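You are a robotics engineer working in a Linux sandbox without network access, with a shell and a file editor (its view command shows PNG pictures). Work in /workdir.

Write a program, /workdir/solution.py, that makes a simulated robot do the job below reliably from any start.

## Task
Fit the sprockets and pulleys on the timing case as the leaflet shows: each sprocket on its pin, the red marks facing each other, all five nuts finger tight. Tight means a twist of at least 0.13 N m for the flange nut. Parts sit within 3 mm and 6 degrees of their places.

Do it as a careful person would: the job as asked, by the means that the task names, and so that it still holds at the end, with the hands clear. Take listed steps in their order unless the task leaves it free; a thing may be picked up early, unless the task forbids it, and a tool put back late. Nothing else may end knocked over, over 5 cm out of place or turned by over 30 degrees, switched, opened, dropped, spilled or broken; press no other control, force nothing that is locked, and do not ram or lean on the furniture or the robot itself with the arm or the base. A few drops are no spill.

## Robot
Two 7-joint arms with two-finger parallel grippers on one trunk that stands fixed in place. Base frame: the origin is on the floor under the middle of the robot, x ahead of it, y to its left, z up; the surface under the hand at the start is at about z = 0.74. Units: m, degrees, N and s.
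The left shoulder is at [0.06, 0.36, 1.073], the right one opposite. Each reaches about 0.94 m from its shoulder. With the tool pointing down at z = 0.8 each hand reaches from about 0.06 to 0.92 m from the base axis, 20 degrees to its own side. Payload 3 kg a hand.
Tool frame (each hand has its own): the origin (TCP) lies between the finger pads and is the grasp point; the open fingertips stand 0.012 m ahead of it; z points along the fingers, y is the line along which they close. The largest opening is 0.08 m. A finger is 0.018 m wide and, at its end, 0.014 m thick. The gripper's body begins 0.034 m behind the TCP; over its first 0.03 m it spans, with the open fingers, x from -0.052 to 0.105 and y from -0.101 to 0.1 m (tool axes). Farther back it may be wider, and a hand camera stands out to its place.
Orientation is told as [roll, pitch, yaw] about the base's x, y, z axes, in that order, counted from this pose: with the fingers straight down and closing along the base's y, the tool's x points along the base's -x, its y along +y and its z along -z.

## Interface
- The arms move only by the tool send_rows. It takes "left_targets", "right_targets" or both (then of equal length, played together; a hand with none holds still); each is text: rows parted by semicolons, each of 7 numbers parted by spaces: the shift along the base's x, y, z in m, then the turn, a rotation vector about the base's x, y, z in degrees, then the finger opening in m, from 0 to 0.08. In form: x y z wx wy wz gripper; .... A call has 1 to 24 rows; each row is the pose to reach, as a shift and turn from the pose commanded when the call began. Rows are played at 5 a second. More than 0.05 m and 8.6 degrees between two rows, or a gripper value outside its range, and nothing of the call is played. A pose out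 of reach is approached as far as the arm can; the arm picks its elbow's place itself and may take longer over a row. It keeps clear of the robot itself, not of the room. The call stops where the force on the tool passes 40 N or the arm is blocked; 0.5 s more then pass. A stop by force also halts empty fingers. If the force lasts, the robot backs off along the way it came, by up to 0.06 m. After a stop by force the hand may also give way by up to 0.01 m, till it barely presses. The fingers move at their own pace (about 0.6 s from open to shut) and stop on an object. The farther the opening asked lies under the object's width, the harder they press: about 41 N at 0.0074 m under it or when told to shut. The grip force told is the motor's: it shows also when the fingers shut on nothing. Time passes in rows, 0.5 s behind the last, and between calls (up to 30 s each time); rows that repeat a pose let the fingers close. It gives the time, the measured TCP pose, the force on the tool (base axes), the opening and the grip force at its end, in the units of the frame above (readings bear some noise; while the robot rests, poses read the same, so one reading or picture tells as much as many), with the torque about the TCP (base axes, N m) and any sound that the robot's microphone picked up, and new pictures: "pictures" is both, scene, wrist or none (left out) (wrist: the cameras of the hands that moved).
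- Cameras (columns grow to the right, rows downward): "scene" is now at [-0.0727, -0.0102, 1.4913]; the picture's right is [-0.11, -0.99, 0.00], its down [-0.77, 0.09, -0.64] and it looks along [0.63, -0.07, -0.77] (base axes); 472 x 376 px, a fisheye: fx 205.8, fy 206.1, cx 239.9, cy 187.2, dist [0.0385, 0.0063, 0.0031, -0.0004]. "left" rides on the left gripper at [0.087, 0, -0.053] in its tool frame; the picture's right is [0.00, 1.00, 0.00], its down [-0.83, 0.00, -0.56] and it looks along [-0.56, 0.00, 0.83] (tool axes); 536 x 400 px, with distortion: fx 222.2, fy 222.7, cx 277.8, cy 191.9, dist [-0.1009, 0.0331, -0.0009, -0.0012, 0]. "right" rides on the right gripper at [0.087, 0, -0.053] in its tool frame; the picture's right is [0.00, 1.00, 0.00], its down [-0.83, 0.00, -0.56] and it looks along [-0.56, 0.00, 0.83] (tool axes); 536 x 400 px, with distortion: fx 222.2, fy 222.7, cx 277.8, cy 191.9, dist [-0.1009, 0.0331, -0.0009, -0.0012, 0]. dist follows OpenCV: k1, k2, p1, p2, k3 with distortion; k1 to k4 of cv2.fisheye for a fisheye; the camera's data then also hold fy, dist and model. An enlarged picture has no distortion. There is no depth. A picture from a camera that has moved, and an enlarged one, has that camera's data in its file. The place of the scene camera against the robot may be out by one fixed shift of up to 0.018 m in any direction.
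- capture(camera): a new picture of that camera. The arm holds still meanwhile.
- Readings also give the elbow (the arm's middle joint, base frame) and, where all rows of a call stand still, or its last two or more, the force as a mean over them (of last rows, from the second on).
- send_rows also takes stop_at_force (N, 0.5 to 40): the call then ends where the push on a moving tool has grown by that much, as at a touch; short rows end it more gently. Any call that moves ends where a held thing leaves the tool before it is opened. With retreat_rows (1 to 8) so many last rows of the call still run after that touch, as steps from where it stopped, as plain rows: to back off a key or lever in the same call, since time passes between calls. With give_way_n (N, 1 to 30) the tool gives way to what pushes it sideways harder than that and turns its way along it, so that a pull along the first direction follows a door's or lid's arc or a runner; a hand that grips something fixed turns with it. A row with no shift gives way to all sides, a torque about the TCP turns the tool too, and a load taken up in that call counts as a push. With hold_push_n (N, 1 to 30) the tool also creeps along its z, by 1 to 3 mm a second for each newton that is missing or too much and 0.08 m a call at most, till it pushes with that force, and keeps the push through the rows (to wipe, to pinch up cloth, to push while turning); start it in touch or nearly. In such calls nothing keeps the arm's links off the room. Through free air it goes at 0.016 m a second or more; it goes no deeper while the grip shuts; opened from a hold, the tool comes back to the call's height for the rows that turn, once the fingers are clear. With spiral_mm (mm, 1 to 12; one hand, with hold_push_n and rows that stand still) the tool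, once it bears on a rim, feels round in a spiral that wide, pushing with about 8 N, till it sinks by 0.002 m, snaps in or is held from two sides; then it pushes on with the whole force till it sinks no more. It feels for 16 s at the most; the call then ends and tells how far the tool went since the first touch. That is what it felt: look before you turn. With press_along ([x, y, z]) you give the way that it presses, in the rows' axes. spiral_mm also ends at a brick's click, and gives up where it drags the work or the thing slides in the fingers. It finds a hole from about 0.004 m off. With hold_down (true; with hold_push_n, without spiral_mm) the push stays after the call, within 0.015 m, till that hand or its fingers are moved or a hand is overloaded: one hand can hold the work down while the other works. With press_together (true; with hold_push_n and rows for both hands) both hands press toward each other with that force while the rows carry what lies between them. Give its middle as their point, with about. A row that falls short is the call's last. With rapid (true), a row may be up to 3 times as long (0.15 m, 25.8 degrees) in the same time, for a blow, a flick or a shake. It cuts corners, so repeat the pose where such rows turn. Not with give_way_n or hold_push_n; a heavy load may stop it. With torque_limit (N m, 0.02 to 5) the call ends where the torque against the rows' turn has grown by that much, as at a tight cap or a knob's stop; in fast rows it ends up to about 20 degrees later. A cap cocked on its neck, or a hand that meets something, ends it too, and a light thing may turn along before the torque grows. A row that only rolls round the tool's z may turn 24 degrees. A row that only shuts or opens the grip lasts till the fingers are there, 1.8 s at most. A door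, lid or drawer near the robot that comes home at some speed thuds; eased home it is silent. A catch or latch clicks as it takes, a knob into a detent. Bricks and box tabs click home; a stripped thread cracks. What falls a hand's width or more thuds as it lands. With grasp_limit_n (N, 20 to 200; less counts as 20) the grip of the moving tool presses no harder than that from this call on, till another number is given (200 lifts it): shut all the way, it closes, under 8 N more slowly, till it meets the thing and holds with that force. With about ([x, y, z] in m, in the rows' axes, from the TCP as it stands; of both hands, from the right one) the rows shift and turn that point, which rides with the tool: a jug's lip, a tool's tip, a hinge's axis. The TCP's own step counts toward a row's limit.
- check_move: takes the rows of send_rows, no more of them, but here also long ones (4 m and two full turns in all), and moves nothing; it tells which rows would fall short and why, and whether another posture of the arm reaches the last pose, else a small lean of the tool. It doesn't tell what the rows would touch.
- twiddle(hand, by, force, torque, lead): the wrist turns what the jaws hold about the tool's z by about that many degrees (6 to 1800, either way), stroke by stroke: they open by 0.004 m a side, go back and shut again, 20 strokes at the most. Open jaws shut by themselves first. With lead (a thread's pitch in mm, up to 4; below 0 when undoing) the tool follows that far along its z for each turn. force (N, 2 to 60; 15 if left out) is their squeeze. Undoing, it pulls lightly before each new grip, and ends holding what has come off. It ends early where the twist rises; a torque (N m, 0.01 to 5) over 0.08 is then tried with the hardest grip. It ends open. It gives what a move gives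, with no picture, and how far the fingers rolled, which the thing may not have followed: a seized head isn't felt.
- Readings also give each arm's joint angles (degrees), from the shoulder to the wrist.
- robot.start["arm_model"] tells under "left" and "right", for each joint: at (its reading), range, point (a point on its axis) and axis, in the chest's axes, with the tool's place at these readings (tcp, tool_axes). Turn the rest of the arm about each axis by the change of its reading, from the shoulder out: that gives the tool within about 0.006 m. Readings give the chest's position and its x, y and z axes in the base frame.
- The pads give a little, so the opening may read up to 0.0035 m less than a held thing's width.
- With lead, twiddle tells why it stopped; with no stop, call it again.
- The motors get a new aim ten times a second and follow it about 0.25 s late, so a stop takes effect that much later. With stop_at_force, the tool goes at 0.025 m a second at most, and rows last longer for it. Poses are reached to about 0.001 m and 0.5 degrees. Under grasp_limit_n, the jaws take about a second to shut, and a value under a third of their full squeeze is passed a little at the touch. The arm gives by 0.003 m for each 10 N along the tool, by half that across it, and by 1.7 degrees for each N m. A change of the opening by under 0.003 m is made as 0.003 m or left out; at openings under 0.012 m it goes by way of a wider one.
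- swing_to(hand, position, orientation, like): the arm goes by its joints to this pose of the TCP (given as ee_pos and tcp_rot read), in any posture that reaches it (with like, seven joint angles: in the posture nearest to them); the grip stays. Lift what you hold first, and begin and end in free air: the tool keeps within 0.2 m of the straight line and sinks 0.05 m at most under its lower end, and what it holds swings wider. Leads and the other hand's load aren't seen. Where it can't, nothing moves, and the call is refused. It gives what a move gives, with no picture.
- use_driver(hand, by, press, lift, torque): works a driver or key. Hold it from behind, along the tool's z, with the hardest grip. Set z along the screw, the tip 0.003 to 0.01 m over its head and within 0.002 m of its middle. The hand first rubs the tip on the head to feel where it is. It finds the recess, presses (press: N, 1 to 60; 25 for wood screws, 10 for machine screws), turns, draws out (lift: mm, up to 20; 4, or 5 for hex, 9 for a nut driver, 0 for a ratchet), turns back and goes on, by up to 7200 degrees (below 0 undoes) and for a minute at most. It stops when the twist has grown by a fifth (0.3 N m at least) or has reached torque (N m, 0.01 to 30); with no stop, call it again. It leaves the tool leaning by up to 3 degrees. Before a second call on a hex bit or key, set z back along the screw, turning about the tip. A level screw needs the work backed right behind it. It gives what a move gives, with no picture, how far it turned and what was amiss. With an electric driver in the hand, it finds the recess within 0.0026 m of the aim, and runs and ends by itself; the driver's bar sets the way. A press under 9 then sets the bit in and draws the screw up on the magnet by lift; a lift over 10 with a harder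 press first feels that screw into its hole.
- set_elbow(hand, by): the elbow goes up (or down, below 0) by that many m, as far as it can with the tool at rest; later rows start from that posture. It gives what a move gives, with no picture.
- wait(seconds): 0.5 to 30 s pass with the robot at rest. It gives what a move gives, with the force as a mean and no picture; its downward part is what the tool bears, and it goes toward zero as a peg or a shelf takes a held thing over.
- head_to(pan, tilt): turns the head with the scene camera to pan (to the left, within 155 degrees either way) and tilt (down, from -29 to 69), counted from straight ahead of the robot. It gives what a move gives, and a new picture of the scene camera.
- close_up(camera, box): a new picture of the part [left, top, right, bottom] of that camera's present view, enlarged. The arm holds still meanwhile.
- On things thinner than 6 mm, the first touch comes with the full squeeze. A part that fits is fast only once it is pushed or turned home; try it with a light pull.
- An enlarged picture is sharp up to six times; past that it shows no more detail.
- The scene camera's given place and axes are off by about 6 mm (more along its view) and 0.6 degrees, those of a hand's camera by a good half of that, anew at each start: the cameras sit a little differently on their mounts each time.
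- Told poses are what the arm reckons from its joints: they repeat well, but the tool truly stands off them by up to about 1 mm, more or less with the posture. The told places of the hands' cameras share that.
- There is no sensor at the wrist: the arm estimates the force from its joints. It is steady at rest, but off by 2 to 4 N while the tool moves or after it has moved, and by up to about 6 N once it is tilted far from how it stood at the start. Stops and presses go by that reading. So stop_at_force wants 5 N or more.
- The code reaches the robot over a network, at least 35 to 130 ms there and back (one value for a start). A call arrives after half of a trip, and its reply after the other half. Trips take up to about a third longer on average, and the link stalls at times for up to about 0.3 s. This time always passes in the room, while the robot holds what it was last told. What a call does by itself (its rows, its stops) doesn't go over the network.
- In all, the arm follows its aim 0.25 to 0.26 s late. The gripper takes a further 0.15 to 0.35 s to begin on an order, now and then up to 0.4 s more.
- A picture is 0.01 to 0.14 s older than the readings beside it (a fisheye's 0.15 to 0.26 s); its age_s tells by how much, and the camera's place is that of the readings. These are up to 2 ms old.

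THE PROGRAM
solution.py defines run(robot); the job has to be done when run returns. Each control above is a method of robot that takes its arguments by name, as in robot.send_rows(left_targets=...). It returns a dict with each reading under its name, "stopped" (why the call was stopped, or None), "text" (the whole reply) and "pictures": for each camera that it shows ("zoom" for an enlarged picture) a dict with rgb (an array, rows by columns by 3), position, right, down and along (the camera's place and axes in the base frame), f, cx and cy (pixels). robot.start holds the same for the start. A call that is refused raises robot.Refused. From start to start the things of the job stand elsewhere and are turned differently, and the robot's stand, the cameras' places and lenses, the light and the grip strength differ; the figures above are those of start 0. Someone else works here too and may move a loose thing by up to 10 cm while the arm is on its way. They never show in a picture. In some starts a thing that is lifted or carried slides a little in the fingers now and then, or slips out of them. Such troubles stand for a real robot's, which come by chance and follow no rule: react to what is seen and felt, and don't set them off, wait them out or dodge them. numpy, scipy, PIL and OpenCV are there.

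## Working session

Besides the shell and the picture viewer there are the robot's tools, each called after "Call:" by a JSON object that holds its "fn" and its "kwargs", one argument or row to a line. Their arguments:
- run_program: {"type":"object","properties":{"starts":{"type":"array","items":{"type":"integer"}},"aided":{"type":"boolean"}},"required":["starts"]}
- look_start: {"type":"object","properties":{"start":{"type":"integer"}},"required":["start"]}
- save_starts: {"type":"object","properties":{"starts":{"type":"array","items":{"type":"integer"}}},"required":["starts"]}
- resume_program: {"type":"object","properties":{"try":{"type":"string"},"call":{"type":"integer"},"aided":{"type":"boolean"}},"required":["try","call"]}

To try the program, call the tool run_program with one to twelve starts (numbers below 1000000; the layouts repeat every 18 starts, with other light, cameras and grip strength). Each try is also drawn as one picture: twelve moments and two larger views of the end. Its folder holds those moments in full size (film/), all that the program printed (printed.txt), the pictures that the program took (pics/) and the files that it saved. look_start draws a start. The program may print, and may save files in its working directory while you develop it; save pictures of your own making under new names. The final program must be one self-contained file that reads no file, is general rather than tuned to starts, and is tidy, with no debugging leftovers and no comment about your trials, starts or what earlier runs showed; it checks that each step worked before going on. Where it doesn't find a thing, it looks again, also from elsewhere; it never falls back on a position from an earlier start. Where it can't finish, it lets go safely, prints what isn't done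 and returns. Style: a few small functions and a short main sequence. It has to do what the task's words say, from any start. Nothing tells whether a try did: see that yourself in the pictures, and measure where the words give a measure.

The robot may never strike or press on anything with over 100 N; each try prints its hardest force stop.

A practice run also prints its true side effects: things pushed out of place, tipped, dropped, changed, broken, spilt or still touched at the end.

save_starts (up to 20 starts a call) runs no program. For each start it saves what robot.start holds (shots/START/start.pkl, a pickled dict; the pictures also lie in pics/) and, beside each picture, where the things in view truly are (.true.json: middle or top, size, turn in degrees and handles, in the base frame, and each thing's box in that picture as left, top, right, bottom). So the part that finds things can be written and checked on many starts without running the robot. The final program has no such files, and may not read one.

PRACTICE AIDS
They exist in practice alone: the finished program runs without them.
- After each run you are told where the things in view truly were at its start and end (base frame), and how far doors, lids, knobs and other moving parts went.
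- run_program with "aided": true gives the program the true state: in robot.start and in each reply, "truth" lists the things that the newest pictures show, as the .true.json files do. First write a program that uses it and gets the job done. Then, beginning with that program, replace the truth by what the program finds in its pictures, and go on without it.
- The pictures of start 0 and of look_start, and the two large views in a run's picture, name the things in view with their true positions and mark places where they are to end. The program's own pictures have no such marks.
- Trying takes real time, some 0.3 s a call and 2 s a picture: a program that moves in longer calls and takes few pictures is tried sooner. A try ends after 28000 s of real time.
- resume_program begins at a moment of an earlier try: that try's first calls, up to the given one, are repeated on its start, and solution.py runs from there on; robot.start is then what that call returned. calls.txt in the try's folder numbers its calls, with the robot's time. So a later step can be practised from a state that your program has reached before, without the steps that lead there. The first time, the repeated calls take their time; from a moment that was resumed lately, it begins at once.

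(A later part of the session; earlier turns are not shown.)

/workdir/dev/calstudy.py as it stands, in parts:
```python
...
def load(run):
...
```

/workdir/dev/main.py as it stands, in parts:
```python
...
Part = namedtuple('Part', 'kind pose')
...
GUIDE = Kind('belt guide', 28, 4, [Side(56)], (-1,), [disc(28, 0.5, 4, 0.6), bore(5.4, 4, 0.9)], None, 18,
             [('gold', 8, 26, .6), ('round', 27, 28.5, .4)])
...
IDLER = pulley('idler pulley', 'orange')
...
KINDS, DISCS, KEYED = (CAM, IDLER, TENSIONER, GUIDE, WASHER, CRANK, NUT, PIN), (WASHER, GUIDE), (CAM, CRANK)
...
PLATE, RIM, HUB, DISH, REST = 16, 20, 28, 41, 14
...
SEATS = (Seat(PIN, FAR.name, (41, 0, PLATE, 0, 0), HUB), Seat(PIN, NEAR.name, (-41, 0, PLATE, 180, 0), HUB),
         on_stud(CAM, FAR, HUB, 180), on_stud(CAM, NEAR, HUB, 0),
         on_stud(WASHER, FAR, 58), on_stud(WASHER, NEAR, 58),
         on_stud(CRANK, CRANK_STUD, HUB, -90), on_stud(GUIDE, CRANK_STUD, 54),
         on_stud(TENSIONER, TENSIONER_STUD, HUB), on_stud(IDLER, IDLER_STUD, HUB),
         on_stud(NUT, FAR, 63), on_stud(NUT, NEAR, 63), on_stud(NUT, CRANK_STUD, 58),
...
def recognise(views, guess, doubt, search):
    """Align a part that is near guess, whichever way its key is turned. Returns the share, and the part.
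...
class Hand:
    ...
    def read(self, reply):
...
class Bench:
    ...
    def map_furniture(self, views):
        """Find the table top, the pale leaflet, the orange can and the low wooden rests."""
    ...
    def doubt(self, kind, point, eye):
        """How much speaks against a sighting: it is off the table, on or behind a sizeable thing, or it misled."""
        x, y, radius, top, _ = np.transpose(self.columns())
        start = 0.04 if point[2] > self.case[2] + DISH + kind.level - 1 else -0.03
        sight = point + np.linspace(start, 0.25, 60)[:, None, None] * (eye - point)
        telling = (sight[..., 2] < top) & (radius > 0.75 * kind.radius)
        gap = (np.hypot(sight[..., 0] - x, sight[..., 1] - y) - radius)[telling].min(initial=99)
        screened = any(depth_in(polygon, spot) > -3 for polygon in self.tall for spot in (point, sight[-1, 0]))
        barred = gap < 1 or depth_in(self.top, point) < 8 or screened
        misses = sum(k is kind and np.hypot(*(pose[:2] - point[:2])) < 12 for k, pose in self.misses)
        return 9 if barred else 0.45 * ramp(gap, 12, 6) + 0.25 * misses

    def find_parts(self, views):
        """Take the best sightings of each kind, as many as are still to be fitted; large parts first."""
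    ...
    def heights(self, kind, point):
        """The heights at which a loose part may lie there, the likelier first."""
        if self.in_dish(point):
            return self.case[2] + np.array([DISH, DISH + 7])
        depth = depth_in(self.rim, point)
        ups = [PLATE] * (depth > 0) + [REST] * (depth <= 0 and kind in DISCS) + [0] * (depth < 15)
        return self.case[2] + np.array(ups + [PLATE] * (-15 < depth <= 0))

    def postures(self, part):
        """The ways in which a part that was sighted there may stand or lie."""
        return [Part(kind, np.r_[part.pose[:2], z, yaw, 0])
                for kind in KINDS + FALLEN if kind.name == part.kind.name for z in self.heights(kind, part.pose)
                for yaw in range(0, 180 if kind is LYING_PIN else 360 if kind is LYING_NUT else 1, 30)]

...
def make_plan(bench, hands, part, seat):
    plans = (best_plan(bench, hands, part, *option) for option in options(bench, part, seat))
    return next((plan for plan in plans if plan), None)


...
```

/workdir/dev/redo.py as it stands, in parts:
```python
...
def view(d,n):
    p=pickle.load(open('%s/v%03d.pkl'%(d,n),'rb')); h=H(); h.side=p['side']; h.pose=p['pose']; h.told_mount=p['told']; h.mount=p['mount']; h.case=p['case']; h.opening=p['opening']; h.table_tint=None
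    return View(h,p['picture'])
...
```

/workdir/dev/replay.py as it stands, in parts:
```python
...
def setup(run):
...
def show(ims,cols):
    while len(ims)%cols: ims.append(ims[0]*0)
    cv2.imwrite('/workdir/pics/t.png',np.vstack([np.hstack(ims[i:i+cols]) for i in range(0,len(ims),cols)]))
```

```bash
cd /workdir && grep -c "rose to the torque" runs/052_start260/printed.txt runs/052_start269/printed.txt; grep -v TWIDDLE runs/052_start269/printed.txt | cut -c1-200 | grep -v "as much as was asked\|sank and bears" ; sed -n 440,490p runs/051_start260/calls.txt | tr '\n' ';'; cat > solution.py <<'EOF'
def run(robot):
    print(robot.start.get('stopped'))
    print(robot.start.get('text'))
EOF
```

```text
runs/052_start260/printed.txt:5
runs/052_start269/printed.txt:5
crank sprocket at the crank stud: the fingers did not get hold of it
440 1084.3 s send_rows;441 1086.2 s send_rows;442 1089.6 s send_rows;443 1089.7 s close_up;444 1091.4 s send_rows;445 1092.6 s send_rows;446 1098.6 s send_rows;447 1148.6 s twiddle;448 1150.0 s send_rows;449 1150.9 s send_rows;450 1151.9 s send_rows;451 1152.9 s send_rows;452 1153.8 s send_rows;453 1154.8 s send_rows;454 1155.8 s send_rows;455 1156.7 s send_rows;456 1157.7 s send_rows;457 1158.7 s send_rows;458 1159.7 s send_rows;459 1160.6 s send_rows;460 1161.6 s send_rows;461 1162.5 s send_rows;462 1163.5 s send_rows;463 1164.5 s send_rows;464 1165.5 s send_rows;465 1214.6 s twiddle;466 1217.5 s send_rows;467 1218.7 s send_rows;468 1219.6 s send_rows;469 1220.6 s send_rows;470 1221.6 s send_rows;471 1222.5 s send_rows;472 1223.5 s send_rows;473 1224.5 s send_rows;474 1225.4 s send_rows;475 1226.4 s send_rows;476 1227.4 s send_rows;477 1228.3 s send_rows;478 1229.3 s send_rows;479 1230.3 s send_rows;480 1231.2 s send_rows;481 1232.2 s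 send_rows;482 1233.2 s send_rows;483 1234.1 s send_rows;484 1313.5 s twiddle;485 1316.3 s send_rows;486 1317.5 s send_rows;487 1318.5 s send_rows;488 1319.4 s send_rows;489 1320.4 s send_rows;490 1321.4 s send_rows;
```

Call:
{"fn": "resume_program", "kwargs": {
  "try": "051_start260",
  "call": 484
}}

```text
start 260: the program ran to its end; ended at 1314 s after 0 calls; force stops 1, the hardest at 40 N; side effects: none; picture: runs/053_start260/film.png
truly, at the start (base frame, m): drive pin middle [0.608, 0.493, 0.752], turned 178.0 degrees; cam sprocket middle [0.445, 0.122, 0.755], turned -73.0 degrees; sprocket washer middle [0.768, 0.308, 0.756], turned -116.0 degrees; drive pin middle [0.747, 0.126, 0.752], turned -88.0 degrees; cam sprocket middle [0.601, 0.214, 0.755], turned -83.0 degrees; sprocket washer middle [0.743, 0.257, 0.756], turned -116.0 degrees; crank sprocket middle [0.645, -0.412, 0.753], turned 94.0 degrees; belt guide middle [0.676, -0.288, 0.756], turned -102.0 degrees; idler pulley middle [0.709, -0.181, 0.753], turned 55.0 degrees; tensioner pulley middle [0.56, -0.418, 0.753], turned 65.0 degrees; flange nut middle [0.39, -0.381, 0.746], turned -123.0 degrees; flange nut middle [0.817, -0.426, 0.746], turned 131.0 degrees; flange nut middle [0.765, -0.399, 0.746], turned -74.0 degrees; flange nut middle [0.41, -0.05, 0.746], turned -93.0 degrees; flange nut middle [0.554, -0.507, 0.746], turned -39.0 degrees; guide rest middle [0.676, -0.288, 0.747], turned -102.0 degrees
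truly, at the end (base frame, m): drive pin middle [0.569, 0.063, 0.768], turned -12.0 degrees; cam sprocket middle [0.553, 0.063, 0.783], turned 1.0 degrees; sprocket washer middle [0.553, 0.063, 0.8], turned -136.0 degrees; drive pin middle [0.651, 0.063, 0.768], turned -84.0 degrees; cam sprocket middle [0.667, 0.063, 0.783], turned -178.0 degrees; sprocket washer middle [0.667, 0.063, 0.8], turned -146.0 degrees; crank sprocket middle [0.61, -0.162, 0.781], turned -87.0 degrees; belt guide middle [0.61, -0.161, 0.796], turned -84.0 degrees; idler pulley middle [0.676, -0.067, 0.781], turned 54.0 degrees; tensioner pulley middle [0.544, -0.054, 0.781], turned 105.0 degrees; flange nut middle [0.817, -0.426, 0.746], turned 131.0 degrees; flange nut middle [0.61, -0.162, 0.804], turned -88.0 degrees; flange nut middle [0.667, 0.063, 0.809], turned -129.0 degrees; flange nut middle [0.544, -0.054, 0.801], turned 1.0 degrees; guide rest middle [0.677, -0.292, 0.747], turned -101.0 degrees; timing leaflet middle [0.889, -0.04, 0.873], turned -90.0 degrees
the twist at the wrist rose to the torque asked for
clock: 1313.5
left_ee_pos: [0.3499, 0.5398, 1.0901]
left_tcp_rot: [0.1, 0.1, -0.2]
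left_force: [0.2, 1.2, -1.4]
left_mean force: [0.27, 1.21, -1.44]
left_torque: [-0.19, -0.02, -0.08]
left_opening: 0.041
left_grasp_force: 0.2
left_joint angles: [-37.3, -38.7, 4.9, 151.6, 3.2, 67.0, -35.0]
left_elbow: [-0.042, 0.2729, 1.371]
right_ee_pos: [0.5437, -0.0551, 0.8112]
right_tcp_rot: [0.1, 0.8, -116.6]
right_force: [0.0, 0.5, -1.6]
right_mean force: [0.05, 0.53, -1.58]
right_torque: [-0.1, -0.06, -0.2]
right_opening: 0.0298
right_grasp_force: 0.0
right_joint angles: [101.7, 79.5, -77.9, 116.1, 86.4, 74.3, 103.8]
right_elbow: [0.0749, -0.0361, 1.114]
chest position: [0.0001, 0.0, 1.0731]
chest axes: [[1.0, 0.0, 0.0], [0.0, 1.0, 0.0], [0.0, 0.0, 1.0]]
head pan, tilt: [2.2, 44.5]
stops so far: 1, the hardest at 40 N
fingers rolled: 642.0
strokes: 10
stopped: the twist at the wrist rose to the torque asked for
```

```bash
cd /workdir && cp dev/main_v11.py solution.py && cmp solution.py runs/051_start260/solution.py && echo restored; uptime; nproc; free -g | head -2; ls -la --time-style=full-iso runs | tail -6
```

```text
restored
 05:50:16 up 22:27,  0 users,  load average: 0.06, 0.01, 0.00
2
               total        used        free      shared  buff/cache   available
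Mem:               3           0           3           0           0           3
drwxr-xr-x   4 agent agent  4096 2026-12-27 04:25:51.920367484 +0000 051_start269
drwxr-xr-x   4 agent agent  4096 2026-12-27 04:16:44.280347468 +0000 051_start270
drwxr-xr-x   4 agent agent  4096 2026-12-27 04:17:33.232349258 +0000 051_start271
drwxr-xr-x   4 agent agent  4096 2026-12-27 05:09:42.180463618 +0000 052_start260
drwxr-xr-x   4 agent agent  4096 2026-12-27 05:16:40.168478895 +0000 052_start269
drwxr-xr-x   3 agent agent  4096 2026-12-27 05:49:55.664551829 +0000 053_start260
```

Call:
{"fn": "run_program", "kwargs": {
  "starts": [272,273,274,275,276,277,278,279,280,281]
}}

```text
start 272: the program ran to its end; ended at 1697 s after 638 calls; force stops 2, the hardest at 40 N; side effects: none; picture: runs/054_start272/film.png
truly, at the start (base frame, m): drive pin middle [0.761, 0.415, 0.752], turned -161.0 degrees; cam sprocket middle [0.45, 0.204, 0.755], turned 24.0 degrees; sprocket washer middle [0.627, 0.44, 0.756], turned -84.0 degrees; drive pin middle [0.71, 0.371, 0.752], turned -98.0 degrees; cam sprocket middle [0.68, 0.278, 0.755], turned -110.0 degrees; sprocket washer middle [0.633, 0.385, 0.756], turned -84.0 degrees; crank sprocket middle [0.737, -0.5, 0.753], turned 104.0 degrees; belt guide middle [0.767, -0.37, 0.756], turned -114.0 degrees; idler pulley middle [0.673, -0.152, 0.753], turned -54.0 degrees; tensioner pulley middle [0.599, -0.281, 0.753], turned 79.0 degrees; flange nut middle [0.453, 0.076, 0.746], turned -116.0 degrees; flange nut middle [0.441, -0.42, 0.746], turned 34.0 degrees; flange nut middle [0.392, -0.04, 0.746], turned -128.0 degrees; flange nut middle [0.84, -0.211, 0.746], turned 97.0 degrees; flange nut middle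 [0.537, -0.465, 0.746], turned -146.0 degrees; washer rest middle [0.63, 0.412, 0.747], turned -84.0 degrees
truly, at the end (base frame, m): drive pin middle [0.569, 0.113, 0.768], turned 12.0 degrees; cam sprocket middle [0.553, 0.113, 0.783], turned -1.0 degrees; sprocket washer middle [0.553, 0.113, 0.8], turned -124.0 degrees; drive pin middle [0.651, 0.113, 0.768], turned -96.0 degrees; cam sprocket middle [0.667, 0.113, 0.783], turned -177.0 degrees; sprocket washer middle [0.668, 0.113, 0.8], turned -55.0 degrees; crank sprocket middle [0.61, -0.112, 0.781], turned -93.0 degrees; belt guide middle [0.609, -0.113, 0.796], turned -93.0 degrees; idler pulley middle [0.676, -0.017, 0.781], turned -14.0 degrees; tensioner pulley middle [0.544, -0.004, 0.781], turned 109.0 degrees; flange nut middle [0.667, 0.113, 0.809], turned -131.0 degrees; flange nut middle [0.544, -0.004, 0.801], turned 70.0 degrees; flange nut middle [0.61, -0.112, 0.804], turned 40.0 degrees; flange nut middle [0.676, -0.017, 0.801], turned -121.0 degrees; pin rack middle [0.55, 0.395, 0.748], turned -90.0 degrees

start 273: the program ran to its end; ended at 1702 s after 647 calls; force stops 0; side effects: none; picture: runs/054_start273/film.png
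truly, at the start (base frame, m): drive pin middle [0.36, 0.149, 0.752], turned 44.0 degrees; cam sprocket middle [0.471, 0.382, 0.755], turned 91.0 degrees; sprocket washer middle [0.642, 0.523, 0.756], turned -96.0 degrees; drive pin middle [0.807, 0.419, 0.752], turned 94.0 degrees; cam sprocket middle [0.642, 0.353, 0.755], turned -90.0 degrees; sprocket washer middle [0.636, 0.467, 0.756], turned -96.0 degrees; crank sprocket middle [0.593, -0.225, 0.753], turned 157.0 degrees; belt guide middle [0.782, -0.233, 0.756], turned -84.0 degrees; idler pulley middle [0.7, -0.004, 0.753], turned -51.0 degrees; tensioner pulley middle [0.418, 0.07, 0.753], turned -148.0 degrees; flange nut middle [0.589, -0.109, 0.746], turned -22.0 degrees; flange nut middle [0.448, -0.097, 0.746], turned 149.0 degrees; flange nut middle [0.514, -0.292, 0.746], turned -103.0 degrees; flange nut middle [0.486, 0.023, 0.746], turned -17.0 degrees; flange nut middle [0.706, -0.168, 0.746], turned -67.0 degrees; pin rack middle [0.55, 0.495, 0.748], turned -90.0 degrees
truly, at the end (base frame, m): drive pin middle [0.651, 0.213, 0.768], turned 78.0 degrees; cam sprocket middle [0.553, 0.213, 0.783], turned -2.0 degrees; sprocket washer middle [0.553, 0.213, 0.8], turned -126.0 degrees; drive pin middle [0.569, 0.213, 0.768], turned -121.0 degrees; cam sprocket middle [0.667, 0.213, 0.783], turned -178.0 degrees; sprocket washer middle [0.667, 0.213, 0.8], turned -157.0 degrees; crank sprocket middle [0.61, -0.012, 0.781], turned -93.0 degrees; belt guide middle [0.61, -0.012, 0.796], turned -65.0 degrees; idler pulley middle [0.676, 0.083, 0.781], turned -51.0 degrees; tensioner pulley middle [0.544, 0.096, 0.781], turned -158.0 degrees; flange nut middle [0.553, 0.213, 0.809], turned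 -66.0 degrees; flange nut middle [0.544, 0.096, 0.801], turned -180.0 degrees; flange nut middle [0.676, 0.083, 0.801], turned -60.0 degrees; flange nut middle [0.667, 0.213, 0.809], turned -65.0 degrees; flange nut middle [0.61, -0.012, 0.804], turned -85.0 degrees; pin rack middle [0.55, 0.495, 0.748], turned -90.0 degrees
drive pin at the far cam stud: it is not where it was seen
drive pin at the far cam stud: it is not where it was seen

start 274: the program ran to its end; ended at 1779 s after 693 calls; force stops 1, the hardest at 40 N; side effects: none; picture: runs/054_start274/film.png
truly, at the start (base frame, m): drive pin middle [0.734, 0.35, 0.752], turned 68.0 degrees; cam sprocket middle [0.515, 0.155, 0.755], turned 139.0 degrees; sprocket washer middle [0.676, 0.416, 0.756], turned -85.0 degrees; drive pin middle [0.79, 0.154, 0.752], turned 53.0 degrees; cam sprocket middle [0.84, 0.337, 0.755], turned 68.0 degrees; sprocket washer middle [0.681, 0.36, 0.756], turned -85.0 degrees; crank sprocket middle [0.597, -0.282, 0.753], turned -60.0 degrees; belt guide middle [0.773, -0.345, 0.756], turned -101.0 degrees; idler pulley middle [0.716, -0.222, 0.753], turned 33.0 degrees; tensioner pulley middle [0.458, -0.089, 0.753], turned -166.0 degrees; flange nut middle [0.766, -0.514, 0.746], turned -101.0 degrees; flange nut middle [0.707, -0.427, 0.746], turned -148.0 degrees; flange nut middle [0.891, -0.335, 0.746], turned 87.0 degrees; flange nut middle [0.605, -0.368, 0.746], turned 177.0 degrees; flange nut middle [0.546, -0.363, 0.746], turned 5.0 degrees; pin rack middle [0.6, 0.345, 0.748], turned -90.0 degrees
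truly, at the end (base frame, m): drive pin middle [0.619, 0.063, 0.768], turned -122.0 degrees; cam sprocket middle [0.717, 0.063, 0.783], turned -179.0 degrees; sprocket washer middle [0.603, 0.062, 0.8], turned -108.0 degrees; drive pin middle [0.701, 0.063, 0.768], turned 51.0 degrees; cam sprocket middle [0.603, 0.063, 0.783], turned -2.0 degrees; sprocket washer middle [0.717, 0.062, 0.8], turned -116.0 degrees; crank sprocket middle [0.66, -0.162, 0.781], turned -87.0 degrees; belt guide middle [0.661, -0.162, 0.796], turned -82.0 degrees; idler pulley middle [0.726, -0.067, 0.781], turned 59.0 degrees; tensioner pulley middle [0.594, -0.054, 0.781], turned -165.0 degrees; flange nut middle [0.726, -0.067, 0.801], turned -70.0 degrees; flange nut middle [0.594, -0.054, 0.801], turned -120.0 degrees; flange nut middle [0.717, 0.063, 0.809], turned 36.0 degrees; flange nut middle [0.66, -0.162, 0.804], turned 146.0 degrees; flange nut middle [0.603, 0.063, 0.809], turned -15.0 degrees
sprocket washer at the far cam stud: the left hand was stopped: stopped in row 5 (left hand): the held thing left the tool; the commanded pose is now the measured one
flange nut at the tensioner stud: the right hand was stopped: stopped in row 7 (right hand): the held thing left the tool; the commanded pose is now the measured one
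flange nut at the idler stud: the fingers did not get hold of it

start 275: the program ran to its end; ended at 715 s after 445 calls; force stops 0; side effects: none; picture: runs/054_start275/film.png
truly, at the start (base frame, m): drive pin middle [0.447, 0.073, 0.752], turned 99.0 degrees; cam sprocket middle [0.529, 0.22, 0.755], turned -13.0 degrees; sprocket washer middle [0.668, 0.382, 0.756], turned -101.0 degrees; drive pin middle [0.655, 0.166, 0.752], turned -2.0 degrees; cam sprocket middle [0.809, 0.388, 0.755], turned 31.0 degrees; sprocket washer middle [0.657, 0.327, 0.756], turned -101.0 degrees; crank sprocket middle [0.544, -0.201, 0.753], turned -141.0 degrees; belt guide middle [0.706, -0.422, 0.756], turned -118.0 degrees; idler pulley middle [0.673, -0.283, 0.753], turned -6.0 degrees; tensioner pulley middle [0.682, -0.198, 0.753], turned 173.0 degrees; flange nut middle [0.454, -0.124, 0.746], turned 50.0 degrees; flange nut middle [0.415, -0.373, 0.746], turned 95.0 degrees; flange nut middle [0.619, -0.507, 0.746], turned -67.0 degrees; flange nut middle [0.806, -0.336, 0.746], turned -175.0 degrees; flange nut middle [0.807, -0.24, 0.746], turned -111.0 degrees; pin rack middle [0.55, 0.345, 0.748], turned -90.0 degrees
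truly, at the end (base frame, m): drive pin middle [0.569, 0.063, 0.768], turned -134.0 degrees; cam sprocket middle [0.667, 0.063, 0.783], turned -179.0 degrees; sprocket washer middle [0.554, 0.063, 0.8], turned -132.0 degrees; drive pin middle [0.651, 0.063, 0.768], turned 14.0 degrees; cam sprocket middle [0.553, 0.063, 0.783], turned 0.0 degrees; sprocket washer middle [0.668, 0.063, 0.8], turned -177.0 degrees; crank sprocket middle [0.61, -0.162, 0.781], turned -91.0 degrees; belt guide middle [0.652, -0.293, 0.767], turned -105.0 degrees; idler pulley middle [0.673, -0.283, 0.753], turned -6.0 degrees; tensioner pulley middle [0.682, -0.198, 0.753], turned 173.0 degrees; flange nut middle [0.454, -0.124, 0.746], turned 50.0 degrees; flange nut middle [0.415, -0.373, 0.746], turned 95.0 degrees; flange nut middle [0.619, -0.507, 0.746], turned -67.0 degrees; flange nut middle [0.806, -0.336, 0.746], turned -175.0 degrees; flange nut middle [0.807, -0.24, 0.746], turned -111.0 degrees; pin rack middle [0.55, 0.345, 0.748], turned -90.0 degrees
belt guide at the crank stud: the right hand was stopped: stopped in row 6 (right hand): the held thing left the tool; the commanded pose is now the measured one
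belt guide at the crank stud: none is to be seen
belt guide at the crank stud: none is to be seen
belt guide at the crank stud: none is to be seen
belt guide at the crank stud: none is to be seen
belt guide at the crank stud: none is to be seen
belt guide at the crank stud: none is to be seen
belt guide at the crank stud: none is to be seen
belt guide at the crank stud: none is to be seen
Stopped: too many attempts. Not fitted: belt guide (crank), tensioner pulley (tensioner), idler pulley (idler), flange nut (far cam), flange nut (near cam), flange nut (crank), flange nut (tensioner), flange nut (idler).

start 276: the program ran to its end; ended at 1767 s after 634 calls; force stops 0; side effects: none; picture: runs/054_start276/film.png
truly, at the start (base frame, m): drive pin middle [0.688, 0.13, 0.744], turned 93.0 degrees; cam sprocket middle [0.508, 0.147, 0.755], turned -146.0 degrees; sprocket washer middle [0.686, 0.385, 0.756], turned -92.0 degrees; drive pin middle [0.383, 0.185, 0.752], turned 152.0 degrees; cam sprocket middle [0.711, 0.241, 0.755], turned -91.0 degrees; sprocket washer middle [0.684, 0.329, 0.756], turned -92.0 degrees; crank sprocket middle [0.582, -0.327, 0.753], turned 123.0 degrees; belt guide middle [0.85, -0.342, 0.756], turned -115.0 degrees; idler pulley middle [0.679, -0.551, 0.753], turned 164.0 degrees; tensioner pulley middle [0.581, -0.22, 0.753], turned 100.0 degrees; flange nut middle [0.541, -0.086, 0.746], turned -138.0 degrees; flange nut middle [0.608, -0.451, 0.746], turned -157.0 degrees; flange nut middle [0.78, -0.16, 0.746], turned -86.0 degrees; flange nut middle [0.706, -0.28, 0.746], turned 107.0 degrees; flange nut middle [0.8, -0.071, 0.746], turned 7.0 degrees; pin rack middle [0.6, 0.345, 0.748],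 turned -90.0 degrees
truly, at the end (base frame, m): drive pin middle [0.701, 0.063, 0.768], turned -57.0 degrees; cam sprocket middle [0.603, 0.063, 0.783], turned 0.0 degrees; sprocket washer middle [0.603, 0.063, 0.8], turned -122.0 degrees; drive pin middle [0.619, 0.063, 0.768], turned -84.0 degrees; cam sprocket middle [0.717, 0.063, 0.783], turned -178.0 degrees; sprocket washer middle [0.717, 0.062, 0.8], turned -62.0 degrees; crank sprocket middle [0.66, -0.162, 0.781], turned -89.0 degrees; belt guide middle [0.66, -0.162, 0.796], turned -145.0 degrees; idler pulley middle [0.726, -0.067, 0.781], turned -156.0 degrees; tensioner pulley middle [0.594, -0.054, 0.781], turned 100.0 degrees; flange nut middle [0.603, 0.063, 0.809], turned -17.0 degrees; flange nut middle [0.726, -0.067, 0.801], turned -130.0 degrees; flange nut middle [0.717, 0.063, 0.809], turned -78.0 degrees; flange nut middle [0.66, -0.162, 0.804], turned 152.0 degrees; flange nut middle [0.594, -0.054, 0.801], turned 49.0 degrees

start 277: the program ran to its end; ended at 694 s after 464 calls; force stops 0; side effects: none; picture: runs/054_start277/film.png
truly, at the start (base frame, m): drive pin middle [0.645, 0.418, 0.752], turned 152.0 degrees; cam sprocket middle [0.38, 0.097, 0.755], turned 9.0 degrees; sprocket washer middle [0.645, 0.325, 0.756], turned -88.0 degrees; drive pin middle [0.545, 0.184, 0.752], turned 30.0 degrees; cam sprocket middle [0.752, 0.306, 0.755], turned -162.0 degrees; sprocket washer middle [0.646, 0.269, 0.756], turned -88.0 degrees; crank sprocket middle [0.394, -0.374, 0.753], turned 45.0 degrees; belt guide middle [0.713, -0.273, 0.756], turned -105.0 degrees; idler pulley middle [0.811, -0.289, 0.753], turned 46.0 degrees; tensioner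 pulley middle [0.634, -0.384, 0.753], turned -157.0 degrees; flange nut middle [0.464, -0.068, 0.746], turned 12.0 degrees; flange nut middle [0.55, -0.179, 0.746], turned 30.0 degrees; flange nut middle [0.633, -0.28, 0.746], turned -58.0 degrees; flange nut middle [0.619, -0.472, 0.746], turned 68.0 degrees; flange nut middle [0.431, -0.31, 0.746], turned 177.0 degrees; guide rest middle [0.713, -0.273, 0.747], turned -105.0 degrees
truly, at the end (base frame, m): drive pin middle [0.569, 0.113, 0.768], turned -31.0 degrees; cam sprocket middle [0.553, 0.113, 0.783], turned 0.0 degrees; sprocket washer middle [0.553, 0.112, 0.8], turned -118.0 degrees; drive pin middle [0.651, 0.113, 0.768], turned 104.0 degrees; cam sprocket middle [0.667, 0.113, 0.783], turned -178.0 degrees; sprocket washer middle [0.667, 0.113, 0.8], turned -48.0 degrees; crank sprocket middle [0.61, -0.112, 0.781], turned -91.0 degrees; belt guide middle [0.61, -0.113, 0.796], turned -94.0 degrees; idler pulley middle [0.789, -0.29, 0.768], turned 97.0 degrees; tensioner pulley middle [0.544, -0.004, 0.781], turned -117.0 degrees; flange nut middle [0.464, -0.068, 0.746], turned 12.0 degrees; flange nut middle [0.55, -0.179, 0.746], turned 30.0 degrees; flange nut middle [0.633, -0.28, 0.746], turned -58.0 degrees; flange nut middle [0.619, -0.472, 0.746], turned 68.0 degrees; flange nut middle [0.431, -0.31, 0.746], turned 177.0 degrees; pin rack middle [0.55, 0.395, 0.748], turned -90.0 degrees
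tensioner pulley at the tensioner stud: the fingers did not get hold of it
idler pulley at the idler stud: the right hand was stopped: stopped in row 6 (right hand): the held thing left the tool; the commanded pose is now the measured one
idler pulley at the idler stud: none is to be seen
idler pulley at the idler stud: none is to be seen
idler pulley at the idler stud: none is to be seen
idler pulley at the idler stud: none is to be seen
idler pulley at the idler stud: none is to be seen
idler pulley at the idler stud: none is to be seen
idler pulley at the idler stud: none is to be seen
idler pulley at the idler stud: none is to be seen
Stopped: too many attempts. Not fitted: idler pulley (idler), flange nut (far cam), flange nut (near cam), flange nut (crank), flange nut (tensioner), flange nut (idler).

start 278: the program ran to its end; ended at 1555 s after 565 calls; force stops 0; side effects: none; picture: runs/054_start278/film.png
truly, at the start (base frame, m): drive pin middle [0.608, 0.493, 0.752], turned 178.0 degrees; cam sprocket middle [0.445, 0.122, 0.755], turned -73.0 degrees; sprocket washer middle [0.768, 0.308, 0.756], turned -116.0 degrees; drive pin middle [0.747, 0.126, 0.752], turned -88.0 degrees; cam sprocket middle [0.601, 0.214, 0.755], turned -83.0 degrees; sprocket washer middle [0.743, 0.257, 0.756], turned -116.0 degrees; crank sprocket middle [0.645, -0.412, 0.753], turned 94.0 degrees; belt guide middle [0.676, -0.288, 0.756], turned -102.0 degrees; idler pulley middle [0.709, -0.181, 0.753], turned 55.0 degrees; tensioner pulley middle [0.56, -0.418, 0.753], turned 65.0 degrees; flange nut middle [0.39, -0.381, 0.746], turned -123.0 degrees; flange nut middle [0.817, -0.426, 0.746], turned 131.0 degrees; flange nut middle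 [0.765, -0.399, 0.746], turned -74.0 degrees; flange nut middle [0.41, -0.05, 0.746], turned -93.0 degrees; flange nut middle [0.554, -0.507, 0.746], turned -39.0 degrees; guide rest middle [0.676, -0.288, 0.747], turned -102.0 degrees
truly, at the end (base frame, m): drive pin middle [0.569, 0.063, 0.768], turned -12.0 degrees; cam sprocket middle [0.553, 0.063, 0.783], turned 2.0 degrees; sprocket washer middle [0.553, 0.062, 0.8], turned -136.0 degrees; drive pin middle [0.651, 0.063, 0.768], turned -81.0 degrees; cam sprocket middle [0.667, 0.063, 0.783], turned -178.0 degrees; sprocket washer middle [0.667, 0.062, 0.8], turned -147.0 degrees; crank sprocket middle [0.61, -0.162, 0.781], turned -87.0 degrees; belt guide middle [0.61, -0.161, 0.796], turned -84.0 degrees; idler pulley middle [0.676, -0.067, 0.781], turned 65.0 degrees; tensioner pulley middle [0.544, -0.054, 0.781], turned 105.0 degrees; flange nut middle [0.553, 0.063, 0.809], turned -130.0 degrees; flange nut middle [0.676, -0.067, 0.801], turned -131.0 degrees; flange nut middle [0.61, -0.162, 0.804], turned -91.0 degrees; flange nut middle [0.667, 0.063, 0.809], turned -130.0 degrees; flange nut middle [0.544, -0.054, 0.801], turned 0.0 degrees; pin rack middle [0.55, 0.345, 0.748], turned -90.0 degrees

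start 279: the program ran to its end; ended at 1636 s after 591 calls; force stops 0; side effects: none; picture: runs/054_start279/film.png
truly, at the start (base frame, m): drive pin middle [0.631, 0.492, 0.752], turned -64.0 degrees; cam sprocket middle [0.454, 0.238, 0.755], turned 135.0 degrees; sprocket washer middle [0.765, 0.424, 0.756], turned -79.0 degrees; drive pin middle [0.673, 0.449, 0.752], turned 142.0 degrees; cam sprocket middle [0.625, 0.325, 0.755], turned 90.0 degrees; sprocket washer middle [0.775, 0.369, 0.756], turned -79.0 degrees; crank sprocket middle [0.496, -0.006, 0.753], turned 74.0 degrees; belt guide middle [0.728, -0.246, 0.756], turned -101.0 degrees; idler pulley middle [0.544, -0.367, 0.753], turned -7.0 degrees; tensioner pulley middle [0.705, -0.071, 0.753], turned -85.0 degrees; flange nut middle [0.912, -0.262, 0.746], turned -3.0 degrees; flange nut middle [0.469, -0.191, 0.746], turned 82.0 degrees; flange nut middle [0.637, -0.172, 0.746], turned -169.0 degrees; flange nut middle [0.445, -0.137, 0.746], turned 62.0 degrees; flange nut middle [0.469, -0.083, 0.746], turned -29.0 degrees; pin rack middle [0.55, 0.445, 0.748], turned -90.0 degrees
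truly, at the end (base frame, m): drive pin middle [0.569, 0.163, 0.768], turned 102.0 degrees; cam sprocket middle [0.553, 0.163, 0.783], turned 0.0 degrees; sprocket washer middle [0.553, 0.162, 0.8], turned -100.0 degrees; drive pin middle [0.651, 0.163, 0.768], turned 141.0 degrees; cam sprocket middle [0.667, 0.163, 0.783], turned 179.0 degrees; sprocket washer middle [0.667, 0.162, 0.8], turned -49.0 degrees; crank sprocket middle [0.61, -0.062, 0.781], turned -87.0 degrees; belt guide middle [0.611, -0.062, 0.796], turned -81.0 degrees; idler pulley middle [0.676, 0.033, 0.781], turned 22.0 degrees; tensioner pulley middle [0.544, 0.046, 0.781], turned -96.0 degrees; flange nut middle [0.676, 0.033, 0.801], turned -62.0 degrees; flange nut middle [0.544, 0.046, 0.801], turned 120.0 degrees; flange nut middle [0.61, -0.062, 0.804], turned 100.0 degrees; flange nut middle [0.667, 0.163, 0.809], turned -8.0 degrees; pin rack middle [0.55, 0.445, 0.748], turned -90.0 degrees

start 280: the program ran to its end; ended at 2120 s after 808 calls; force stops 0; side effects: none; picture: runs/054_start280/film.png
truly, at the start (base frame, m): drive pin middle [0.806, 0.434, 0.752], turned 31.0 degrees; cam sprocket middle [0.475, 0.218, 0.755], turned -60.0 degrees; sprocket washer middle [0.725, 0.487, 0.756], turned -68.0 degrees; drive pin middle [0.555, 0.35, 0.752], turned -111.0 degrees; cam sprocket middle [0.66, 0.323, 0.755], turned -83.0 degrees; sprocket washer middle [0.746, 0.435, 0.756], turned -68.0 degrees; crank sprocket middle [0.526, -0.221, 0.753], turned 108.0 degrees; belt guide middle [0.744, -0.279, 0.756], turned -122.0 degrees; idler pulley middle [0.46, -0.023, 0.753], turned -143.0 degrees; tensioner pulley middle [0.638, -0.462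, 0.753], turned -77.0 degrees; flange nut middle [0.785, 0.02, 0.746], turned 40.0 degrees; flange nut middle [0.53, -0.025, 0.746], turned -168.0 degrees; flange nut middle [0.611, -0.202, 0.746], turned 81.0 degrees; flange nut middle [0.739, -0.145, 0.746], turned 21.0 degrees; guide rest middle [0.744, -0.279, 0.747], turned -122.0 degrees; pin rack middle [0.6, 0.445, 0.748], turned -90.0 degrees
truly, at the end (base frame, m): drive pin middle [0.619, 0.163, 0.768], turned -32.0 degrees; cam sprocket middle [0.603, 0.163, 0.783], turned 2.0 degrees; sprocket washer middle [0.603, 0.163, 0.8], turned -98.0 degrees; drive pin middle [0.701, 0.163, 0.768], turned -112.0 degrees; cam sprocket middle [0.717, 0.163, 0.783], turned -177.0 degrees; sprocket washer middle [0.717, 0.163, 0.8], turned -48.0 degrees; crank sprocket middle [0.66, -0.062, 0.781], turned -88.0 degrees; belt guide middle [0.66, -0.062, 0.796], turned -102.0 degrees; idler pulley middle [0.726, 0.033, 0.781], turned -153.0 degrees; tensioner pulley middle [0.594, 0.046, 0.781], turned -27.0 degrees; flange nut middle [0.603, 0.163, 0.809], turned -9.0 degrees; flange nut middle [0.726, 0.033, 0.801], turned 120.0 degrees; flange nut middle [0.717, 0.163, 0.809], turned 111.0 degrees; flange nut middle [0.594, 0.046, 0.801], turned 69.0 degrees; flange nut middle [0.66, -0.062, 0.804], turned 43.0 degrees; pin rack middle [0.6, 0.445, 0.748], turned -90.0 degrees
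drive pin at the near cam stud: none is to be seen
drive pin at the near cam stud: it is not where it was seen
drive pin at the near cam stud: none is to be seen
drive pin at the near cam stud: none is to be seen
cam sprocket at the far cam stud: the fingers met something on the way down

start 281: the program ran to its end; ended at 1748 s after 641 calls; force stops 0; side effects: none; picture: runs/054_start281/film.png
truly, at the start (base frame, m): drive pin middle [0.658, 0.36, 0.752], turned -158.0 degrees; cam sprocket middle [0.357, 0.281, 0.755], turned -58.0 degrees; sprocket washer middle [0.668, 0.508, 0.756], turned -69.0 degrees; drive pin middle [0.751, 0.254, 0.752], turned 175.0 degrees; cam sprocket middle [0.577, 0.313, 0.755], turned -97.0 degrees; sprocket washer middle [0.687, 0.456, 0.756], turned -69.0 degrees; crank sprocket middle [0.529, -0.063, 0.753], turned 20.0 degrees; belt guide middle [0.715, -0.25, 0.756], turned -102.0 degrees; idler pulley middle [0.62, -0.226, 0.753], turned -111.0 degrees; tensioner pulley middle [0.383, -0.133, 0.753], turned -155.0 degrees; flange nut middle [0.41, -0.029, 0.746], turned -169.0 degrees; flange nut middle [0.546, -0.284, 0.746], turned 89.0 degrees; flange nut middle [0.748, -0.349, 0.746], turned -127.0 degrees; flange nut middle [0.651, -0.145, 0.746], turned 7.0 degrees; flange nut middle [0.908, -0.189, 0.746], turned -133.0 degrees; pin rack middle [0.55, 0.445, 0.748], turned -90.0 degrees
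truly, at the end (base frame, m): drive pin middle [0.569, 0.163, 0.768], turned 12.0 degrees; cam sprocket middle [0.553, 0.163, 0.783], turned 2.0 degrees; sprocket washer middle [0.553, 0.162, 0.8], turned -99.0 degrees; drive pin middle [0.651, 0.163, 0.768], turned 173.0 degrees; cam sprocket middle [0.667, 0.163, 0.783], turned -178.0 degrees; sprocket washer middle [0.668, 0.163, 0.8], turned -50.0 degrees; crank sprocket middle [0.61, -0.062, 0.781], turned -87.0 degrees; belt guide middle [0.61, -0.062, 0.796], turned -82.0 degrees; idler pulley middle [0.676, 0.033, 0.781], turned -94.0 degrees; tensioner pulley middle [0.544, 0.046, 0.781], turned -154.0 degrees; flange nut middle [0.553, 0.163, 0.809], turned 175.0 degrees; flange nut middle [0.61, -0.062, 0.804], turned 94.0 degrees; flange nut middle [0.676, 0.033, 0.801], turned -120.0 degrees; flange nut middle [0.667, 0.163, 0.809], turned -15.0 degrees; flange nut middle [0.544, 0.046, 0.801], turned -120.0 degrees; pin rack middle [0.55, 0.445, 0.748], turned -90.0 degrees
crank sprocket at the crank stud: the left hand was stopped: stopped in row 10 (left hand): the held thing left the tool; the commanded pose is now the measured one
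crank sprocket at the crank stud: the fingers did not get hold of it
```

```bash
cd /workdir && cat dev/replay.py && for s in 275 277; do ls runs/054_start$s/pics | grep zoom.png | tail -9 | tr '\n' ' '; echo; done; python3 - <<'EOF'
import json,glob,numpy as np,cv2
rows=[]
for s,p in ((275,(0.652,-0.293,0.767)),(277,(0.789,-0.29,0.768))):
    ims=[]
    for f in sorted(glob.glob(f'/workdir/runs/054_start{s}/pics/*_zoom.json'))[-24:]:
        c=json.load(open(f)); d=np.array(p)-np.array(c['position'])
        x,y,z=d@np.array(c['right']),d@np.array(c['down']),d@np.array(c['along'])
        u,v=int(c['f']*x/z+c['cx']),int(c['f']*y/z+c['cy']); im=cv2.imread(f.replace('.json','.png'))
        if 20<u<im.shape[1]-20 and 20<v<im.shape[0]-20:
            ims.append(cv2.resize(cv2.getRectSubPix(im,(130,130),(u,v))[::-1,::-1],(325,325),interpolation=cv2.INTER_CUBIC))
    rows.append(np.hstack((ims+[ims[0]*0]*4)[:4]))
cv2.imwrite('/workdir/pics/t.png',np.vstack(rows))
EOF
```

```text
# rebuilds a plain run's calibration and views offline
import sys,glob,json,pickle,os; from main import *
import main
np.set_printoptions(precision=2,suppress=True,linewidth=220)
class Stub:
    class Refused(Exception): pass
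def pic(run,n):
    d=json.load(open('/workdir/runs/%s/pics/%03d_zoom.json'%(run,n))); d['rgb']=cv2.imread('/workdir/runs/%s/pics/%03d_zoom.png'%(run,n))[...,::-1].copy(); return d
def numbers(run): return sorted(int(os.path.basename(f).split('_')[0]) for f in glob.glob('/workdir/runs/%s/pics/*zoom.png'%run))
def setup(run):
    r=Stub(); r.start=pickle.load(open('/workdir/shots/0/start.pkl','rb'))
    f='/workdir/shots/%s/start.pkl'%run.split('start')[1]
    if os.path.exists(f): r.start=pickle.load(open(f,'rb'))
    F=Fitter(r); N=numbers(run); H={h.side:h for h in F.hands}
    def overview(ns):
        V=[]
        for own in (ns[:4],ns[4:]):
            h=H['left' if np.mean([pic(run,n)['position'][1] for n in own])>0 else 'right']
            own=[View(h,pic(run,n)) for n in own]; maps=(v.from_above() for v in own)
            h.table_tint=np.median(np.vstack([tint(image)[seen & (abs(MAP_Y) < 500)] for image, seen in maps]), 0); V+=own
        return V
    F.ov=overview; V=overview(N[:8])
    cache='/workdir/runs/%s/cal.pkl'%run
    if os.path.exists(cache):
        for s,(m,c) in pickle.load(open(cache,'rb')).items(): H[s].mount,H[s].case=m,c
    else:
        F.bench.case=find_case(V); F.travel=lambda *a,**k:None; F.park=lambda h:None
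        F.bench.map_furniture(V); it=iter(N[8:30])
        for h in F.hands[::-1]:
            h.look=lambda h=h: View(h,pic(run,next(it))); F.calibrate(h)
        pickle.dump({s:(h.mount,h.case) for s,h in H.items()},open(cache,'wb'))
    F.bench.case=np.mean([h.case for h in F.hands],0); F.H=H; F.N=N; F.V=V
    F.view=lambda side,n: View(H[side],pic(run,n))
    return F
def draw(w,kind,pose,k=1):
    im=cv2.resize(w.image.astype('u1'),None,fx=k,fy=k,interpolation=cv2.INTER_CUBIC)
    for u in w.trace(kind.solids,np.linalg.inv(w.camera)@frame(pose)@frame(kind.lie))[1]: cv2.circle(im,(int(u[0]*k+k/2),int(u[1]*k+k/2)),1,(255,0,255),-1)
    return im[::-1,::-1,::-1].copy()
def show(ims,cols):
    while len(ims)%cols: ims.append(ims[0]*0)
    cv2.imwrite('/workdir/pics/t.png',np.vstack([np.hstack(ims[i:i+cols]) for i in range(0,len(ims),cols)]))
466_zoom.png 468_zoom.png 470_zoom.png 472_zoom.png 474_zoom.png 478_zoom.png 481_zoom.png 483_zoom.png 485_zoom.png 
479_zoom.png 486_zoom.png 488_zoom.png 490_zoom.png 492_zoom.png 497_zoom.png 499_zoom.png 501_zoom.png 503_zoom.png 
```

View /workdir/pics/t.png

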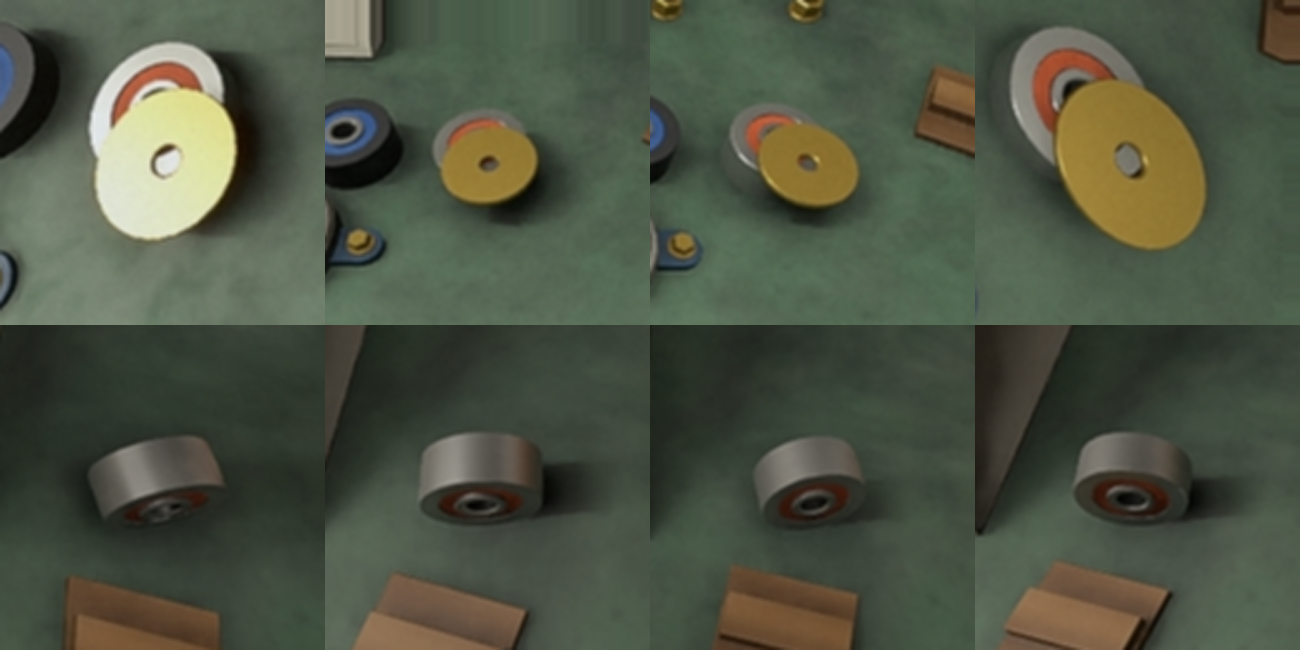

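```bash
cd /workdir/dev && ls -la --time-style=full-iso ../runs | grep 054_ | awk '{print $7,$9}' | cut -c1-8,19- | tr '\n' ' '; python3 - <<'EOF'
s=open('main.py').read()
a="start = 0.04 if point[2] > self.case[2] + DISH + kind.level - 1 else -0.03"
b="start = 0.04 if kind is GUIDE or point[2] > self.case[2] + DISH + kind.level - 1 else -0.03"
assert s.count(a)==1; s=s.replace(a,b)
a="""        ups = [PLATE] * (depth > 0) + [REST] * (depth <= 0 and kind in DISCS) + [0] * (depth < 15)
        return self.case[2] + np.array(ups + [PLATE] * (-15 < depth <= 0))
"""
b="""        ups = [PLATE] * (depth > 0) + [REST] * (depth <= 0 and kind in DISCS) + [0] * (depth < 15)
        ups += [PLATE] * (-15 < depth <= 0) + [IDLER.height] * (kind is GUIDE)  # it may lie on a pulley
        return self.case[2] + np.array(ups)
"""
assert s.count(a)==1; s=s.replace(a,b)
open('main.py','w').write(s)
EOF
cat > q1.py <<'EOF'
from replay import *
run='054_start275'; F=setup(run); B=F.bench
B.map_furniture(F.V); B.find_parts(F.V)
print('start', [(p.kind.name,p.pose[:3].round()) for p in B.loose if p.kind is GUIDE])
B.fitted=list(SEATS[:7]); V=F.ov(F.N[-8:]); B.map_furniture(V); B.find_parts(V)
print('end', [(p.kind.name,p.pose[:3].round()) for p in B.loose])
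g=[p for p in B.loose if p.kind is GUIDE]
if g:
    print([q.pose[2].round() for q in B.postures(g[0])])
    t=Part(GUIDE,np.array([652,-293,B.case[2]+26,0,0.])); B.loose=[t if p is g[0] else p for p in B.loose]
    pl=make_plan(B,F.hands,t,SEATS[7]); print(pl and (pl.hand.side,pl.grip.take,pl.seat is not None))
EOF
cat > q2.py <<'EOF'
from replay import *
run='054_start278'; F=setup(run); B=F.bench
B.map_furniture(F.V); B.find_parts(F.V); g=[p for p in B.loose if p.kind is GUIDE][0]; print('278 sighted',g.pose)
for n in F.N[30:]:
    d=json.load(open('/workdir/runs/%s/pics/%03d_zoom.json'%(run,n))); e=g.pose[:3]/1000-np.array(d['position'])
    x,y,z=e@np.array(d['right']),e@np.array(d['down']),e@np.array(d['along'])
    if z>0 and abs(d['f']*x/z+d['cx']-268)<60 and abs(d['f']*y/z+d['cy']-200)<60:
        for q in B.postures(g):
            sh,f=recognise([F.view('right',n)],q,(9,9,0,10,0),(18,18)); print(n,round(sh,2),f.pose)
        break
EOF
(timeout 100 python3 q1.py > /tmp/q1.txt 2>&1 &  timeout 100 python3 q2.py > /tmp/q2.txt 2>&1; wait); cat /tmp/q1.txt /tmp/q2.txt
```

```text
06:37:09 054_start272 06:37:56 054_start273 06:38:10 054_start274 06:11:28 054_start275 06:38:52 054_start276 06:11:21 054_start277 06:34:57 054_start278 06:36:59 054_start279 06:43:32 054_start280 06:38:18 054_start281 start [('belt guide', array([ 705., -422.,  755.]))]
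end [('idler pulley', array([ 672., -283.,  741.])), ('tensioner pulley', array([ 680., -199.,  741.])), ('belt guide', array([ 653., -296.,  755.])), ('flange nut', array([ 806., -235.,  741.])), ('flange nut', array([ 453., -121.,  741.])), ('flange nut', array([ 800., -334.,  741.])), ('flange nut', array([ 412., -371.,  741.])), ('flange nut', array([ 613., -507.,  741.]))]
[np.float64(755.0), np.float64(741.0), np.float64(767.0)]
('right', array([ 0.,  0., 11., 30.,  0.]), True)
278 sighted [ 676.58 -285.55  754.43    0.      0.  ]
237 0.76 [ 676.32 -286.37  754.43    2.74    0.  ]
237 0.28 [ 681.3  -288.03  740.43    0.      0.  ]
237 0.35 [ 669.48 -288.02  766.43   -1.2     0.  ]
```

```bash
cd /workdir && cp dev/main.py dev/main_v12.py && cp dev/main.py solution.py && python3 -m py_compile solution.py && diff dev/main_v11.py solution.py
```

```text
778c778
<         start = 0.04 if point[2] > self.case[2] + DISH + kind.level - 1 else -0.03
---
>         start = 0.04 if kind is GUIDE or point[2] > self.case[2] + DISH + kind.level - 1 else -0.03
804c804,805
<         return self.case[2] + np.array(ups + [PLATE] * (-15 < depth <= 0))
---
>         ups += [PLATE] * (-15 < depth <= 0) + [IDLER.height] * (kind is GUIDE)  # it may lie on a pulley
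>         return self.case[2] + np.array(ups)
```

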